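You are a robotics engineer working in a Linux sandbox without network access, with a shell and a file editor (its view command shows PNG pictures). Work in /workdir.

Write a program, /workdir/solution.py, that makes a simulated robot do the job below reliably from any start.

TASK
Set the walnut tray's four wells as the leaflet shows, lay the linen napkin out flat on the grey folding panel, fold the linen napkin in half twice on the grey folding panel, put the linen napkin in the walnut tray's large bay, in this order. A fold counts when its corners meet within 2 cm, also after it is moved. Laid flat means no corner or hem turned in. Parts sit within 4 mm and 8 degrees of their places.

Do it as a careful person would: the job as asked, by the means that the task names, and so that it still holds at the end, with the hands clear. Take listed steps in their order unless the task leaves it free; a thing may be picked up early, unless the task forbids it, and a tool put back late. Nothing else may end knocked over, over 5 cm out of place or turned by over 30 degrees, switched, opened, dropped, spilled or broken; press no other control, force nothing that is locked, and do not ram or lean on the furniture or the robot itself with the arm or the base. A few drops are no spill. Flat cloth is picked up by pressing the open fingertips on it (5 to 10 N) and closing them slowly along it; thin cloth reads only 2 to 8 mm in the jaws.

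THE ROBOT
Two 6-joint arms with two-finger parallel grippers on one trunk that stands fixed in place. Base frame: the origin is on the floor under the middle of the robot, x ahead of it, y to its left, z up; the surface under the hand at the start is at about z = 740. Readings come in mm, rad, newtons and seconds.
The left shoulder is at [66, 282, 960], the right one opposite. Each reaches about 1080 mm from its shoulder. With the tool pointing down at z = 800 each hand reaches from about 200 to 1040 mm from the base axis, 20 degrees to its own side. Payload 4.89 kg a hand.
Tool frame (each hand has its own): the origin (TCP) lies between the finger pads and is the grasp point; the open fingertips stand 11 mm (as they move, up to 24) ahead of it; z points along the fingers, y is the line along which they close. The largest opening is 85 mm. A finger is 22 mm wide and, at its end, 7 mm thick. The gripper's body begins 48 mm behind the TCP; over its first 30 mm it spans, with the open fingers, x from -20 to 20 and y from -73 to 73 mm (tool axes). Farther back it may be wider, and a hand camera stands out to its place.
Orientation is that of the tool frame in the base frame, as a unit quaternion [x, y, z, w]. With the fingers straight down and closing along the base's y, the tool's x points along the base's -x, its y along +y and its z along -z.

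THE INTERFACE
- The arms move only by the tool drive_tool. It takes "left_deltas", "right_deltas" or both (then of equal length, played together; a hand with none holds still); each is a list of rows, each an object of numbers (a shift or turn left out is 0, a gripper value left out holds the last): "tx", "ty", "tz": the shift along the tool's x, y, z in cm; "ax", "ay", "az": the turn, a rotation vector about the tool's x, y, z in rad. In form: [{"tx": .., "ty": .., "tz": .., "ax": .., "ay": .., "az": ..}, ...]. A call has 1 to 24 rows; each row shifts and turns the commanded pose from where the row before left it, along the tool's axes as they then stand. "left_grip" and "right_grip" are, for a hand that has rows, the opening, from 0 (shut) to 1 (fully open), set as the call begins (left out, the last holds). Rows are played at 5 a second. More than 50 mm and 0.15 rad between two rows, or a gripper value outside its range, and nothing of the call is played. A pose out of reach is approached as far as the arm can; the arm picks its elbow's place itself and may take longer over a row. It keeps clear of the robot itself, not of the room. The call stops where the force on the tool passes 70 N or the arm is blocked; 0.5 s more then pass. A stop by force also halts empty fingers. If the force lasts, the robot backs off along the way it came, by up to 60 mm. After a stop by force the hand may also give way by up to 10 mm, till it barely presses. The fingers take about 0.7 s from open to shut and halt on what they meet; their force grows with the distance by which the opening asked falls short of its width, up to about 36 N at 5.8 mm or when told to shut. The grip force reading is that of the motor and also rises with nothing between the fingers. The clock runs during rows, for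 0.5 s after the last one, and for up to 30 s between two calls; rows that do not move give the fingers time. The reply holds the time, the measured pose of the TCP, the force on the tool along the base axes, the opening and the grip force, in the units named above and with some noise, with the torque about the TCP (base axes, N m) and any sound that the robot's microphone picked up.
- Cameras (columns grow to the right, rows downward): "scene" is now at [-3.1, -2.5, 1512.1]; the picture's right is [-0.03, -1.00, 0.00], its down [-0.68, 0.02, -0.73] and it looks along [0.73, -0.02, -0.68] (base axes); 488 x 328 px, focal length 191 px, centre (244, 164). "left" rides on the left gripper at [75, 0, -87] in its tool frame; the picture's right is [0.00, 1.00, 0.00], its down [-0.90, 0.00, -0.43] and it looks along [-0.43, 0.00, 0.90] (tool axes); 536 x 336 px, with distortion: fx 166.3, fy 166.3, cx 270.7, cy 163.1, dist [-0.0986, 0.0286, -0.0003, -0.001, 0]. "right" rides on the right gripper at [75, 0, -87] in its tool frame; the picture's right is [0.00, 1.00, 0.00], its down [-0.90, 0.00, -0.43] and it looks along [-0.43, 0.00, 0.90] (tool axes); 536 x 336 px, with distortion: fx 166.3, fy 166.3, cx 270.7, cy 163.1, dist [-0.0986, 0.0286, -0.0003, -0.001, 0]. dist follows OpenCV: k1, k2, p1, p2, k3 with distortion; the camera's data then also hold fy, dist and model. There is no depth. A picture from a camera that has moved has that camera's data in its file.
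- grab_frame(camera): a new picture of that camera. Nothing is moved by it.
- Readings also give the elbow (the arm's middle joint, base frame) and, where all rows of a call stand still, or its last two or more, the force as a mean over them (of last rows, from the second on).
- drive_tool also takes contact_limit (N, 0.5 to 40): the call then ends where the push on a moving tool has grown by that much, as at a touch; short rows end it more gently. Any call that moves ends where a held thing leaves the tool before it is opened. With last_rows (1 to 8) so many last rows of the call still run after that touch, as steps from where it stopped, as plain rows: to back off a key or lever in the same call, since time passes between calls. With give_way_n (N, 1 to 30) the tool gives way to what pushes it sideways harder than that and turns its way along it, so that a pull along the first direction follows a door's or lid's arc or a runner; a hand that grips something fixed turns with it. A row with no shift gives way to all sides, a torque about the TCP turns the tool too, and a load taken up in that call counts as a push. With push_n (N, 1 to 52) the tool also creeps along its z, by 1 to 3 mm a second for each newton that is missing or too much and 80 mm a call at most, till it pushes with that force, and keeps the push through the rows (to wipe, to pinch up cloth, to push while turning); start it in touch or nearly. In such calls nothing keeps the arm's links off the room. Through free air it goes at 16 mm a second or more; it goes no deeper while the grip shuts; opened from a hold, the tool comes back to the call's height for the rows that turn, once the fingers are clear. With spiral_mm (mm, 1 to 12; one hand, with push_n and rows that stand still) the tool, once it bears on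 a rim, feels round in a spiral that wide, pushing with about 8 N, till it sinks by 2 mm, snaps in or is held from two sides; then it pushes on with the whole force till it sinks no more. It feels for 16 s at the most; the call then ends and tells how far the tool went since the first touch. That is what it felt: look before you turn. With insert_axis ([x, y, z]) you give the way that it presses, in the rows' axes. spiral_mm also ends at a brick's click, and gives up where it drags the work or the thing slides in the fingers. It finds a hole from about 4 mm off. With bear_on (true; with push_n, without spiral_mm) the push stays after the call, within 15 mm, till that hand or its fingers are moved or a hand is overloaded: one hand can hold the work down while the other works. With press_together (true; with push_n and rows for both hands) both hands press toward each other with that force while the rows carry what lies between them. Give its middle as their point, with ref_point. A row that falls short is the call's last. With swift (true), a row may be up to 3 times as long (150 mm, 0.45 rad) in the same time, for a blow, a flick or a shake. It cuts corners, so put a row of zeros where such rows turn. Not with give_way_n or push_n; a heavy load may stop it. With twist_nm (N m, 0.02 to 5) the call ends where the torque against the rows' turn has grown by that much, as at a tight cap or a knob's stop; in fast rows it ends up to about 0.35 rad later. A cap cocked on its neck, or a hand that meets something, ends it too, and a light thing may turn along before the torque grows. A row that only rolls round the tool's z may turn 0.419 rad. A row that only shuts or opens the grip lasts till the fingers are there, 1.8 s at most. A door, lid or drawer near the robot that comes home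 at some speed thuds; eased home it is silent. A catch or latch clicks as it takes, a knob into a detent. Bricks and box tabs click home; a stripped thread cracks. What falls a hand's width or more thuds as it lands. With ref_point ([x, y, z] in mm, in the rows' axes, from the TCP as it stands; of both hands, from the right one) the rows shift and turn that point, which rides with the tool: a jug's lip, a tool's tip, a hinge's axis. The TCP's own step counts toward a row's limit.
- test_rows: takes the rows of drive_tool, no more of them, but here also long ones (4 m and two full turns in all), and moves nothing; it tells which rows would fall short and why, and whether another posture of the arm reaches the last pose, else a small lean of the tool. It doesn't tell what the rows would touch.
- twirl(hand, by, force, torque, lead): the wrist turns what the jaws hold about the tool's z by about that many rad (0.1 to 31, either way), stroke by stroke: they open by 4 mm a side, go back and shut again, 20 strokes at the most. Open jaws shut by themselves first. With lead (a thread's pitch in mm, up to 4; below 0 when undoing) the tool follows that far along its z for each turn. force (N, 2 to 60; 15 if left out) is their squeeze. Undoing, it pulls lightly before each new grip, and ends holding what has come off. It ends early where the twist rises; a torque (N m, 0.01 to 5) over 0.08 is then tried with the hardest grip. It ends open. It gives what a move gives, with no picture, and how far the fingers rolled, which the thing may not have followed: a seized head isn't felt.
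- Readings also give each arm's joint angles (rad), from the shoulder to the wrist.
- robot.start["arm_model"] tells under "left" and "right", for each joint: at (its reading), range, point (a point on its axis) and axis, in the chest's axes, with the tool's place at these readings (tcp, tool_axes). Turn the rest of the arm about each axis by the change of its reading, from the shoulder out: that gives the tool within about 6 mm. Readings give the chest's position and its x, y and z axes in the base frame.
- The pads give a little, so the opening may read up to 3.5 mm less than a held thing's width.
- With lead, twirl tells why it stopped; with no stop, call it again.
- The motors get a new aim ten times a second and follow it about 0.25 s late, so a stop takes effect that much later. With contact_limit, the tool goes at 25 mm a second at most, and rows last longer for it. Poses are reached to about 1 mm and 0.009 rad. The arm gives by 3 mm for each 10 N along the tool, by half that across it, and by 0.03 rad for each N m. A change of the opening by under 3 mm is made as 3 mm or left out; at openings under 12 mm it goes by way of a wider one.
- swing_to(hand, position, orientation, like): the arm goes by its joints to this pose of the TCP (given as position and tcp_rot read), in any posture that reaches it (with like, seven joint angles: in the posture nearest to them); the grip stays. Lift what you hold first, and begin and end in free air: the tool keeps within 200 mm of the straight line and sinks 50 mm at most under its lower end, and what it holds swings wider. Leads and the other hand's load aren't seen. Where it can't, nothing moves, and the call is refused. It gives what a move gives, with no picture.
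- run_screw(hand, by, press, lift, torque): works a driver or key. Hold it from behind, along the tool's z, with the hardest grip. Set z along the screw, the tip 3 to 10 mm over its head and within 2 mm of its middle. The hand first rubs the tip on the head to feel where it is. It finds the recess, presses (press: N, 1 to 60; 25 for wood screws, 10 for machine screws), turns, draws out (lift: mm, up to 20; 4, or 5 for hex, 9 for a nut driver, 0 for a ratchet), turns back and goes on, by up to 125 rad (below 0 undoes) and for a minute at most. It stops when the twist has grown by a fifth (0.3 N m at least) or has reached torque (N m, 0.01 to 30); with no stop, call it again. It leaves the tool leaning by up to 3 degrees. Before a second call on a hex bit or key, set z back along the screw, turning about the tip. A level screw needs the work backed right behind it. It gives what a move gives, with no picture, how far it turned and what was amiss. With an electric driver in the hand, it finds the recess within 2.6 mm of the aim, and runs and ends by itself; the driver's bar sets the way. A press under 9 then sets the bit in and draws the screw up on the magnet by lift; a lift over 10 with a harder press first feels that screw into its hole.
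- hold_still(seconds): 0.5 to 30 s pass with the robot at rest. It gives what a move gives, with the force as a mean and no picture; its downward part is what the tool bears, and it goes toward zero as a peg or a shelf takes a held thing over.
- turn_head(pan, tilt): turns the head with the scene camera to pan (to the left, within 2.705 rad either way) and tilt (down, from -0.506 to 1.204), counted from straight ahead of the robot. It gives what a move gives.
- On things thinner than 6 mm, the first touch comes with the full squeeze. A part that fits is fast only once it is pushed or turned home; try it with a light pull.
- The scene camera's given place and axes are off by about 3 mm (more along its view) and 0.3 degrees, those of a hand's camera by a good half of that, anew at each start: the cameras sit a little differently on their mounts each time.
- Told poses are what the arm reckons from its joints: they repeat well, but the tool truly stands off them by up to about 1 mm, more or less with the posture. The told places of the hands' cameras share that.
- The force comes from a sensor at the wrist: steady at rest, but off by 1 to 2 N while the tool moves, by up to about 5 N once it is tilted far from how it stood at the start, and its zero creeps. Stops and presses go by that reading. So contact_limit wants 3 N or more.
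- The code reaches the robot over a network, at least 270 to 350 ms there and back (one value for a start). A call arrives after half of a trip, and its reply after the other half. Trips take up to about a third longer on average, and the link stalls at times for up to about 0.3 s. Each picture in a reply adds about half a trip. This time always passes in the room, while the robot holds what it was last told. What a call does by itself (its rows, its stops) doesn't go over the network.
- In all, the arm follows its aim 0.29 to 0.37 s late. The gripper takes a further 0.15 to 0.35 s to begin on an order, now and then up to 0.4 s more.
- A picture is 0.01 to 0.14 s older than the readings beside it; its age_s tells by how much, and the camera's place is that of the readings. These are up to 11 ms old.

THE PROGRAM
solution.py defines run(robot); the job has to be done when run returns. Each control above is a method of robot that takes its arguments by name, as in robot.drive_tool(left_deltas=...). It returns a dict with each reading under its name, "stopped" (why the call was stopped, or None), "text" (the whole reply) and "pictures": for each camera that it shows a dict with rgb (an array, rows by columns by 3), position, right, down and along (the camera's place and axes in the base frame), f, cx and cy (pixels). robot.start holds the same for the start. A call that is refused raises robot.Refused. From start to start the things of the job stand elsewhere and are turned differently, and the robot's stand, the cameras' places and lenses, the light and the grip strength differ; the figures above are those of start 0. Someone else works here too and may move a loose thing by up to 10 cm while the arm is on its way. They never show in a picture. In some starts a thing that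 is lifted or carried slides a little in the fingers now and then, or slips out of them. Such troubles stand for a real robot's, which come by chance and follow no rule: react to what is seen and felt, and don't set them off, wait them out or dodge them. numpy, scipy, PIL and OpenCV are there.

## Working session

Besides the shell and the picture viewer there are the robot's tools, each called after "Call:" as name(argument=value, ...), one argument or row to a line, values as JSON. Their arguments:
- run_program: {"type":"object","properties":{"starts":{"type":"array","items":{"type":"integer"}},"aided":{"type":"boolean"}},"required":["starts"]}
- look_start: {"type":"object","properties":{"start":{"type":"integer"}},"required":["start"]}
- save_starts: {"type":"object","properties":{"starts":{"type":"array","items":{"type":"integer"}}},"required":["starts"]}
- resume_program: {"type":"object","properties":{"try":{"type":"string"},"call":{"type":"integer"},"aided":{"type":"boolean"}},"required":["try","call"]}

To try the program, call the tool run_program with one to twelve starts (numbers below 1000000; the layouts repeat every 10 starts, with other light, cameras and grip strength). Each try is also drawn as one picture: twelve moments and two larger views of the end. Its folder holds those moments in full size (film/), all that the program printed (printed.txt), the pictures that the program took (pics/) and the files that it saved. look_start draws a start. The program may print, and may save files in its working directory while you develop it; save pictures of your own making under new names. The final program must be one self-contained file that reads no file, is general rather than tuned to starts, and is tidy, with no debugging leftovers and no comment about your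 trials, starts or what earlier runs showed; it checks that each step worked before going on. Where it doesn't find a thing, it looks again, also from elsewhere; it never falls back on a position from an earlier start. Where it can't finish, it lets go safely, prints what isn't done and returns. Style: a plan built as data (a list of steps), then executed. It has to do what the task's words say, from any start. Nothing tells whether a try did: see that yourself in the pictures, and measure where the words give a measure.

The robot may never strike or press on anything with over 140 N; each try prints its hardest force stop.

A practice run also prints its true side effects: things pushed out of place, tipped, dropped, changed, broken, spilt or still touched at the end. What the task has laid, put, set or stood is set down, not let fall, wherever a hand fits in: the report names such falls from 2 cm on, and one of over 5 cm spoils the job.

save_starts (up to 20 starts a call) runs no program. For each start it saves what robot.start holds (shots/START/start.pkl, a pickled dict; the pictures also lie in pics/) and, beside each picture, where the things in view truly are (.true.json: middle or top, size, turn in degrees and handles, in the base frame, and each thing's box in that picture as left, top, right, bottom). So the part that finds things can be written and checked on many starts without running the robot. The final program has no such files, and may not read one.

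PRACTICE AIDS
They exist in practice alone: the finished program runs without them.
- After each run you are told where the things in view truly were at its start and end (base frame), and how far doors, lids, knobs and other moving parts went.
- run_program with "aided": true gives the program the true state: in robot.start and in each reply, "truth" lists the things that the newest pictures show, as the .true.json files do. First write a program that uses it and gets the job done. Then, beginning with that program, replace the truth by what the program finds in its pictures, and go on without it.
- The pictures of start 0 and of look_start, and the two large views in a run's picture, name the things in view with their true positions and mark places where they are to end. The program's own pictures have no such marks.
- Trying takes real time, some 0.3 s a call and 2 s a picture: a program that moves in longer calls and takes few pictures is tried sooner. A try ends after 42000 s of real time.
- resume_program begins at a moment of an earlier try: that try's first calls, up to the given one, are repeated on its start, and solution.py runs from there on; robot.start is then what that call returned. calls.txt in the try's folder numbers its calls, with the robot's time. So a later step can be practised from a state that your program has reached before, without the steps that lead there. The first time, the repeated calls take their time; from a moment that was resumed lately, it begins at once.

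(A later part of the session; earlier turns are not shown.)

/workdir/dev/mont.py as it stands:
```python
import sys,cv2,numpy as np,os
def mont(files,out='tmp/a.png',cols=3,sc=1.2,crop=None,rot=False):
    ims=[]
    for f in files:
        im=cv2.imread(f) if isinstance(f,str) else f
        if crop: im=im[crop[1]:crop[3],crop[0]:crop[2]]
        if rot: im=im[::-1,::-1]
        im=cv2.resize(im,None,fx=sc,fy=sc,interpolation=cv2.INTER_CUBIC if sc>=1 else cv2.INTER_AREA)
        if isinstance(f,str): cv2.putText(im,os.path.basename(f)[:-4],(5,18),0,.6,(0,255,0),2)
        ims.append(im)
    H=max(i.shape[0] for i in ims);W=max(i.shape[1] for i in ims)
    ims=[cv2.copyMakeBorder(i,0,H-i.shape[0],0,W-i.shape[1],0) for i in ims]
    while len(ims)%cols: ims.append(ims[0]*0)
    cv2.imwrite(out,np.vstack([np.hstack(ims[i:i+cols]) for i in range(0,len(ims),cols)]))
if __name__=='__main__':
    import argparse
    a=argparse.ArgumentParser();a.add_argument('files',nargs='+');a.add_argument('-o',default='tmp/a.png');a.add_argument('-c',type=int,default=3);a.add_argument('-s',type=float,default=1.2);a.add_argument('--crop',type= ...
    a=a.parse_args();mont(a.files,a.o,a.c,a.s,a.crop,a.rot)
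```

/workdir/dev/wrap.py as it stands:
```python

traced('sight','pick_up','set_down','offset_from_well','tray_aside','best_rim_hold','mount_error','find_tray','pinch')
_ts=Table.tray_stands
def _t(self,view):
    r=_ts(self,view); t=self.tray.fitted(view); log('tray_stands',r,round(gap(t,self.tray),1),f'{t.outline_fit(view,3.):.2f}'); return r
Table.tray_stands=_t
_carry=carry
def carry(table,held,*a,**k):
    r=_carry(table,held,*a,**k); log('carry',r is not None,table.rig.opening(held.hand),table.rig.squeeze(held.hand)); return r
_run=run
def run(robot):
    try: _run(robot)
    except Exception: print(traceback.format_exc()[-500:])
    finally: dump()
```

```bash
cd /workdir; grep -h ' a3 \| a4 ' runs/032_start*/log.txt | cut -c1-100; python3 dev/mont.py runs/032_start524/v_a{3,4,5}_top.png runs/032_start480/v_a{3,4,5}_top.png -c 3 -s 3 --crop 220 260 380 380
```

```text
99 a3 [[937,-244,744],[637,-234,743],[635,75,741],[936,63,741]] 0.96 753.0 d [300, 309, 301, 307, 43
114 a4 [[937,-244,744],[629,-234,741],[627,75,741],[936,63,741]] 0.97 746.0 d [308, 309, 309, 307, 4
99 a3 [[935,-246,747],[636,-235,746],[632,74,741],[936,61,741]] 0.97 755.0 d [299, 309, 304, 307, 44
114 a4 [[935,-246,747],[630,-235,743],[627,74,741],[936,61,741]] 0.97 748.0 d [305, 309, 309, 307, 4
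108 a3 [[937,-246,741],[636,-237,745],[632,72,742],[935,62,741]] 0.96 754.0 d [301, 309, 303, 308, 4
123 a4 [[937,-246,741],[630,-237,743],[626,72,741],[935,62,741]] 0.96 748.0 d [307, 309, 309, 308, 4
97 a3 [[938,-242,747],[636,-234,743],[633,74,741],[934,65,741]] 0.96 752.0 d [302, 308, 301, 307, 43
111 a4 [[938,-242,747],[631,-234,741],[626,74,741],[934,65,741]] 0.97 747.0 d [307, 308, 308, 307, 4
94 a3 [[937,-244,744],[639,-235,741],[629,72,741],[935,63,741]] 0.96 751.0 d [298, 307, 306, 307, 44
108 a4 [[937,-244,744],[632,-236,741],[625,72,741],[935,63,741]] 0.96 746.0 d [305, 308, 310, 307, 4
99 a3 [[937,-242,747],[639,-234,742],[632,75,741],[935,65,741]] 0.96 752.0 d [298, 309, 303, 307, 44
114 a4 [[937,-242,747],[633,-233,741],[627,75,741],[935,65,741]] 0.97 747.0 d [304, 308, 308, 307, 4
101 a3 [[937,-243,744],[637,-235,743],[631,74,741],[935,63,741]] 0.96 752.0 d [300, 309, 304, 306, 4
115 a4 [[937,-243,744],[631,-235,741],[625,74,741],[935,63,741]] 0.97 747.0 d [306, 309, 310, 306, 4
100 a3 [[935,-246,747],[637,-233,741],[631,73,741],[934,61,741]] 0.95 752.0 d [298, 306, 303, 307, 4
115 a4 [[935,-246,747],[629,-234,741],[626,73,741],[934,61,741]] 0.96 750.0 d [306, 307, 308, 307, 4
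102 a3 [[937,-245,744],[638,-233,741],[630,72,741],[936,62,741]] 0.96 752.0 d [299, 305, 306, 307, 4
117 a4 [[937,-245,744],[631,-235,741],[626,72,741],[936,62,741]] 0.96 747.0 d [306, 307, 310, 307, 4
103 a3 [[938,-243,747],[644,-235,741],[628,71,741],[933,63,741]] 0.95 753.0 d [294, 306, 305, 306, 4
119 a4 [[938,-243,747],[656,-236,741],[624,71,741],[933,63,741]] 0.95 752.0 d [282, 309, 309, 306, 4
106 a3 [[936,-242,744],[634,-233,742],[632,76,741],[934,66,741]] 0.97 751.0 d [302, 309, 302, 308, 4
120 a4 [[936,-242,744],[629,-233,741],[625,76,741],[934,66,741]] 0.97 747.0 d [307, 309, 309, 308, 4
96 a3 [[938,-238,747],[638,-231,743],[634,77,741],[934,69,741]] 0.97 754.0 d [300, 308, 300, 307, 43
110 a4 [[938,-238,747],[630,-231,741],[627,78,741],[934,69,741]] 0.97 747.0 d [308, 309, 307, 307, 4
```

View /workdir/tmp/a.png

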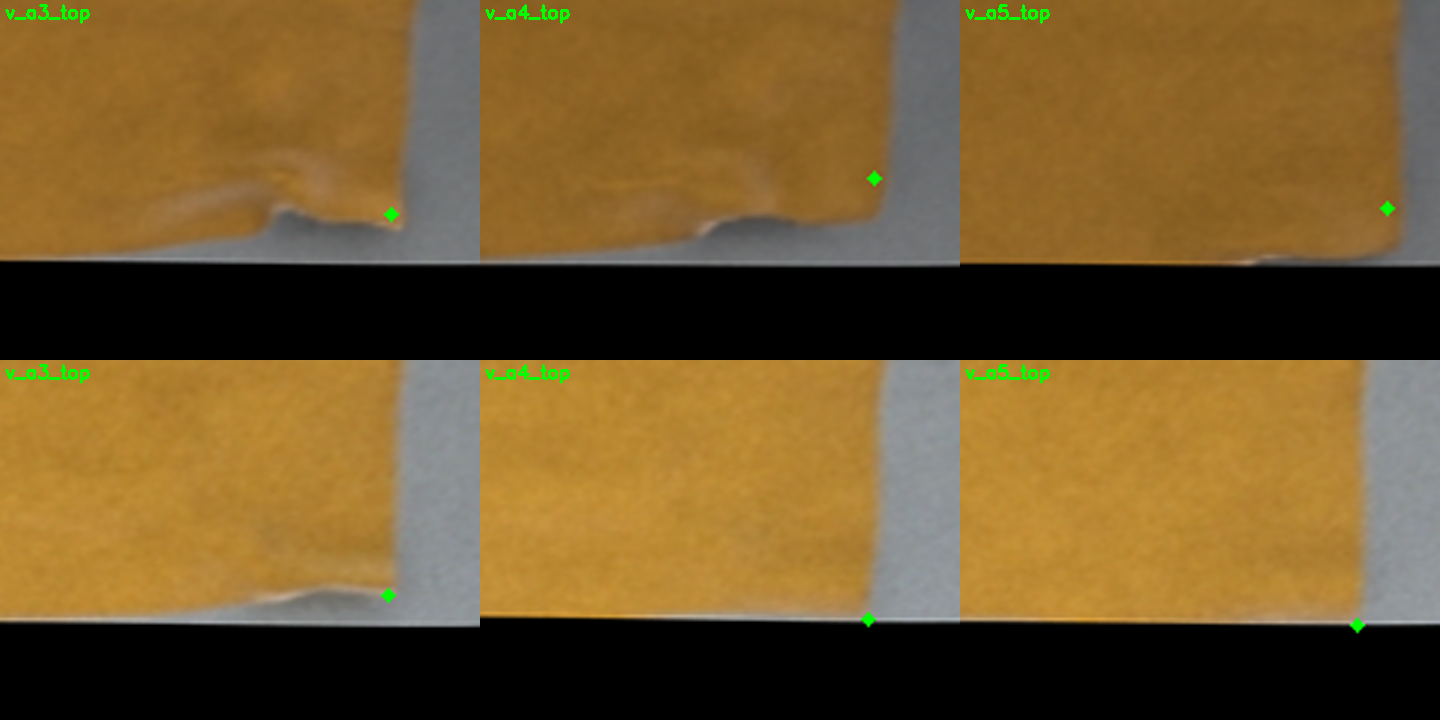

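```bash
cd /workdir; cat src/a_core.py; cat dev/b.sh dev/build.sh
```

```text
"""Plate a cafe gourmand: desserts into the tray's wells, then a twice-folded napkin into its bay.

Lengths are in mm, angles in degrees, all in the robot's base frame.
"""
import itertools
import math
from collections import namedtuple

import cv2
import numpy as np
from scipy import ndimage, optimize
from scipy.spatial.transform import Rotation

LEFT, RIGHT = HANDS = ("left", "right")
TABLE = 740.0
UP = np.array([0.0, 0.0, 1.0])
FULLY_OPEN = 85.0
FARTHEST = 1000.0
CAMERA_ON_TOOL = np.array([75.0, 0.0, -87.0])
GRIPPER_COLOUR = np.array([1.01, 1.0, 1.04])
SHOULDER = {LEFT: np.array([60.0, 420.0, 960.0]), RIGHT: np.array([60.0, -420.0, 960.0])}
REST = {LEFT: (600.0, 400.0, 980.0), RIGHT: (600.0, -480.0, 980.0)}


class Trouble(Exception):
    """A step did not work."""


# ---------------------------------------------------------------- geometry

Pose = namedtuple("Pose", "at axes")


def unit(v):
    return np.asarray(v, float) / np.linalg.norm(v)


def heading(v):
    return math.degrees(math.atan2(v[1], v[0]))


def toward(angle):
    return np.array([math.cos(math.radians(angle)), math.sin(math.radians(angle))])


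def across(v):
    """The vector a quarter turn to the left of v."""
    return np.array([-v[1], v[0]])


def wrapped(angle):
    return (angle + 180.0) % 360.0 - 180.0


def gap(a, b):
    return float(np.linalg.norm(np.asarray(a, float)[:2] - np.asarray(b, float)[:2]))


def point(xy, z):
    """Points with the x and y of xy at the height z."""
    xy = np.asarray(xy, float)[..., :2]
    return np.concatenate([xy, np.broadcast_to(z, xy.shape[:-1])[..., None]], -1)


def tool_axes(yaw, lean=0.0, lean_to=None):
    """Fingers down, the camera on the side opposite to yaw, the fingers leaning toward lean_to."""
    upright = Rotation.from_euler("z", yaw, degrees=True).as_matrix() @ np.diag([-1.0, 1.0, -1.0])
    hinge = point(-across(toward(yaw if lean_to is None else lean_to)), 0.0)
    return Rotation.from_rotvec(hinge * math.radians(lean)).as_matrix() @ upright


def finger_length(opening):
    """How far the fingertips stand ahead of the TCP."""
    return 24.0 - 13.0 * (opening / FULLY_OPEN) ** 2.6


def posture(hand, pose):
    """The span from shoulder to wrist and the roll of the last joint that a pose asks for."""
    along = pose.axes[:, 2]
    wrist = pose.at - 242.0 * along - SHOULDER[hand]
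    swing = math.degrees(math.asin(min(1.0, 134.0 / math.hypot(wrist[0], wrist[1]))))
    side = point(across(toward(heading(wrist) + (swing if hand == LEFT else -swing))), 0.0)
    link = unit(np.cross(along, side))
    ahead = -pose.axes[:, 0]
    roll = math.degrees(math.atan2(np.cross(link, ahead) @ -along, link @ ahead))
    return float(np.linalg.norm(wrist - side * (wrist @ side) - 100.0 * link)), roll


def reaches(hand, pose, span_limit=798.0):
    span, roll = posture(hand, pose)
    return span < span_limit and abs(roll) < 160.0


def vantage(hand, xy, z, yaw):
    """A pose with the camera over xy and about that yaw; short of xy where the arm does not reach."""
    inward = unit(SHOULDER[hand][:2] - xy[:2])
    for short in np.arange(0.0, 600.0, 15.0):
        for turn in sorted(range(-170, 181, 10), key=abs):
            axes = tool_axes(yaw + turn)
            pose = Pose(point(xy[:2] + short * inward, z) - axes @ CAMERA_ON_TOOL, axes)
            if reaches(hand, pose) and pose.at[0] < FARTHEST:
                return pose
    raise Trouble("no place to look from")


def raised(pose, by):
    return Pose(pose.at + by * UP, pose.axes)


def at_height(pose, z):
    return Pose(point(pose.at, z), pose.axes)


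# ---------------------------------------------------------------- the robot

def white_balanced(rgb):
    """A hand camera's picture without its colour cast, judged by the gripper's body at the lower edge."""
    middle = rgb.shape[1] // 2
    body = rgb[-45:-5, middle - 28:middle + 28].mean(axis=(0, 1)) / GRIPPER_COLOUR
    return rgb * np.clip((body[1] / body) ** 0.8, 0.8, 1.25).astype(np.float32)


class View:
    """One picture with the camera that took it."""

    def __init__(self, picture, shift=(0.0, 0.0, 0.0)):
        self.rgb = white_balanced(np.asarray(picture["rgb"], np.float32))
        self.origin = np.array(picture["position"], float) + shift
        self.axes = np.array([picture["right"], picture["down"], picture["along"]], float)
        self.focal = np.array([picture["f"], picture.get("fy") or picture["f"]])
        self.centre = np.array([picture["cx"], picture["cy"]], float)
        self.dist = np.zeros(5) if picture.get("dist") is None else np.array(picture["dist"], float)

    def pixels(self, points):
        local = (np.asarray(points, float) - self.origin) @ self.axes.T
        x, y = np.moveaxis(local[..., :2] / np.maximum(local[..., 2:], 1e-3), -1, 0)
        r2 = np.minimum(x * x + y * y, 25.0)
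        k1, k2, p1, p2, k3 = self.dist
        radial = 1 + r2 * (k1 + r2 * (k2 + r2 * k3))
        bent = np.stack([x * radial + 2 * p1 * x * y + p2 * (r2 + 2 * x * x),
                         y * radial + 2 * p2 * x * y + p1 * (r2 + 2 * y * y)], -1)
        return bent * self.focal + self.centre


class Rig:
    """The two arms and their cameras."""

    def __init__(self, robot):
        self.robot = robot
        self.readings = robot.start
        self.mount_error = {hand: np.zeros(3) for hand in HANDS}

    def pose(self, hand):
        return Pose(np.array(self.readings[hand + "_position"], float),
                    Rotation.from_quat(self.readings[hand + "_tcp_rot"]).as_matrix())

    def opening(self, hand):
        return self.readings[hand + "_opening"]

    def squeeze(self, hand):
        return self.readings[hand + "_gripper_force"]

    def force(self, hand):
        return np.array(self.readings[hand + "_contact_force"], float)

    def _play(self, rows, grip, how):
        """Play rows for one or both hands; gives the reason for a stop, or None."""
        count = len(next(iter(rows.values())))
        for first in range(0, count, 24):
            call = {hand + "_deltas": rows[hand][first:first + 24] for hand in rows}
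            if grip is not None and first == 0:
                call.update({hand + "_grip": min(grip / FULLY_OPEN, 1.0) for hand in rows})
            self.readings = self.robot.drive_tool(**call, **how)
            if self.readings["stopped"]:
                return self.readings["stopped"]
        return None

    @staticmethod
    def _turn(hand, start, end):
        """The turn between two poses, the way round that keeps the last joint within its range."""
        turn = Rotation.from_matrix(start.axes.T @ end.axes).as_rotvec()
        if abs(posture(hand, end)[1] - posture(hand, start)[1] + math.degrees(turn[2])) > 180.0:
            turn = turn - 2 * math.pi * unit(turn)
        return turn

    def follow(self, stations, step=45.0, grip=None, settle=0, **how):
        """Go in straight lines through stations, each a {hand: pose}, in rows of at most step mm."""
        here = {hand: self.pose(hand) for hand in stations[0]}
        rows = {hand: [] for hand in here}
        for station in stations:
            turns = {hand: self._turn(hand, here[hand], station[hand]) for hand in here}
            count = math.ceil(max(max(np.linalg.norm(station[hand].at - here[hand].at) / step,
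                                      np.linalg.norm(turns[hand]) / 0.145, 1.0) for hand in here))
            for hand, (at, axes) in here.items():
                shift, turn = (station[hand].at - at) / count / 10.0, turns[hand] / count
                for _ in range(count):
                    values = [*(axes.T @ shift), *turn]
                    rows[hand].append(dict(zip(("tx", "ty", "tz", "ax", "ay", "az"), map(float, values))))
                    axes = axes @ Rotation.from_rotvec(turn).as_matrix()
            here = station
        return self._play({hand: rows[hand] + [{}] * settle for hand in rows}, grip, how)

    def move(self, hand, *poses, **how):
        return self.follow([{hand: pose} for pose in poses], **how)

    def stay(self, hands, rows, grip=None, **how):
        return self._play({hand: [{}] * rows for hand in hands}, grip, how)

    def travel(self, goals, clear=880.0, **how):
        """Take empty hands to {hand: pose}, crossing no lower than the height clear."""
        def lifted(poses):
            return {hand: at_height(pose, max(pose.at[2], clear)) for hand, pose in poses.items()}
        here = {hand: self.pose(hand) for hand in goals}
        if min(pose.at[2] for pose in here.values()) < clear - 30.0:
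            self.follow([lifted(here)])
        low = min(pose.at[2] for pose in goals.values()) < clear
        stop = self.follow([lifted(goals), goals] if low else [goals], **how)
        if stop:
            raise Trouble(f"the arm was stopped on its way: {stop}")

    def rest(self, *hands):
        away = {hand: Pose(np.array(REST[hand]), tool_axes(0.0)) for hand in hands
                if np.linalg.norm(self.pose(hand).at - REST[hand]) > 20.0}
        if away:
            self.travel(away, grip=FULLY_OPEN)

    def picture(self, hand):
        return self.robot.grab_frame(camera=hand)["pictures"][hand]

    def view(self, hand):
        return View(self.picture(hand), self.pose(hand).axes @ self.mount_error[hand])

    def look_down(self, hand, xy, z, yaw=0.0):
        """Bring the hand's camera to the height z over xy, or as near to that as it gets, and take a view."""
        self.travel({hand: vantage(hand, xy, z, yaw)}, clear=min(z - 90.0, 880.0), grip=FULLY_OPEN)
        return self.view(hand)
#!/bin/bash
# build with all experiment libs up to m$1
cd /workdir; dev/build.sh $(for i in $(seq 0 $1); do echo dev/m$i.py; done)
#!/bin/bash
# dev build: sources + logging wrappers (+ optional experiment file that redefines things)
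cd /workdir; { cat src/a_core.py src/b_see.py src/c_serve.py; [ -f src/d_napkin.py ] && cat src/d_napkin.py; cat src/e_main.py dev/aid.py "$@" dev/wrap.py; } > solution.py; python3 -c "import solution"
```

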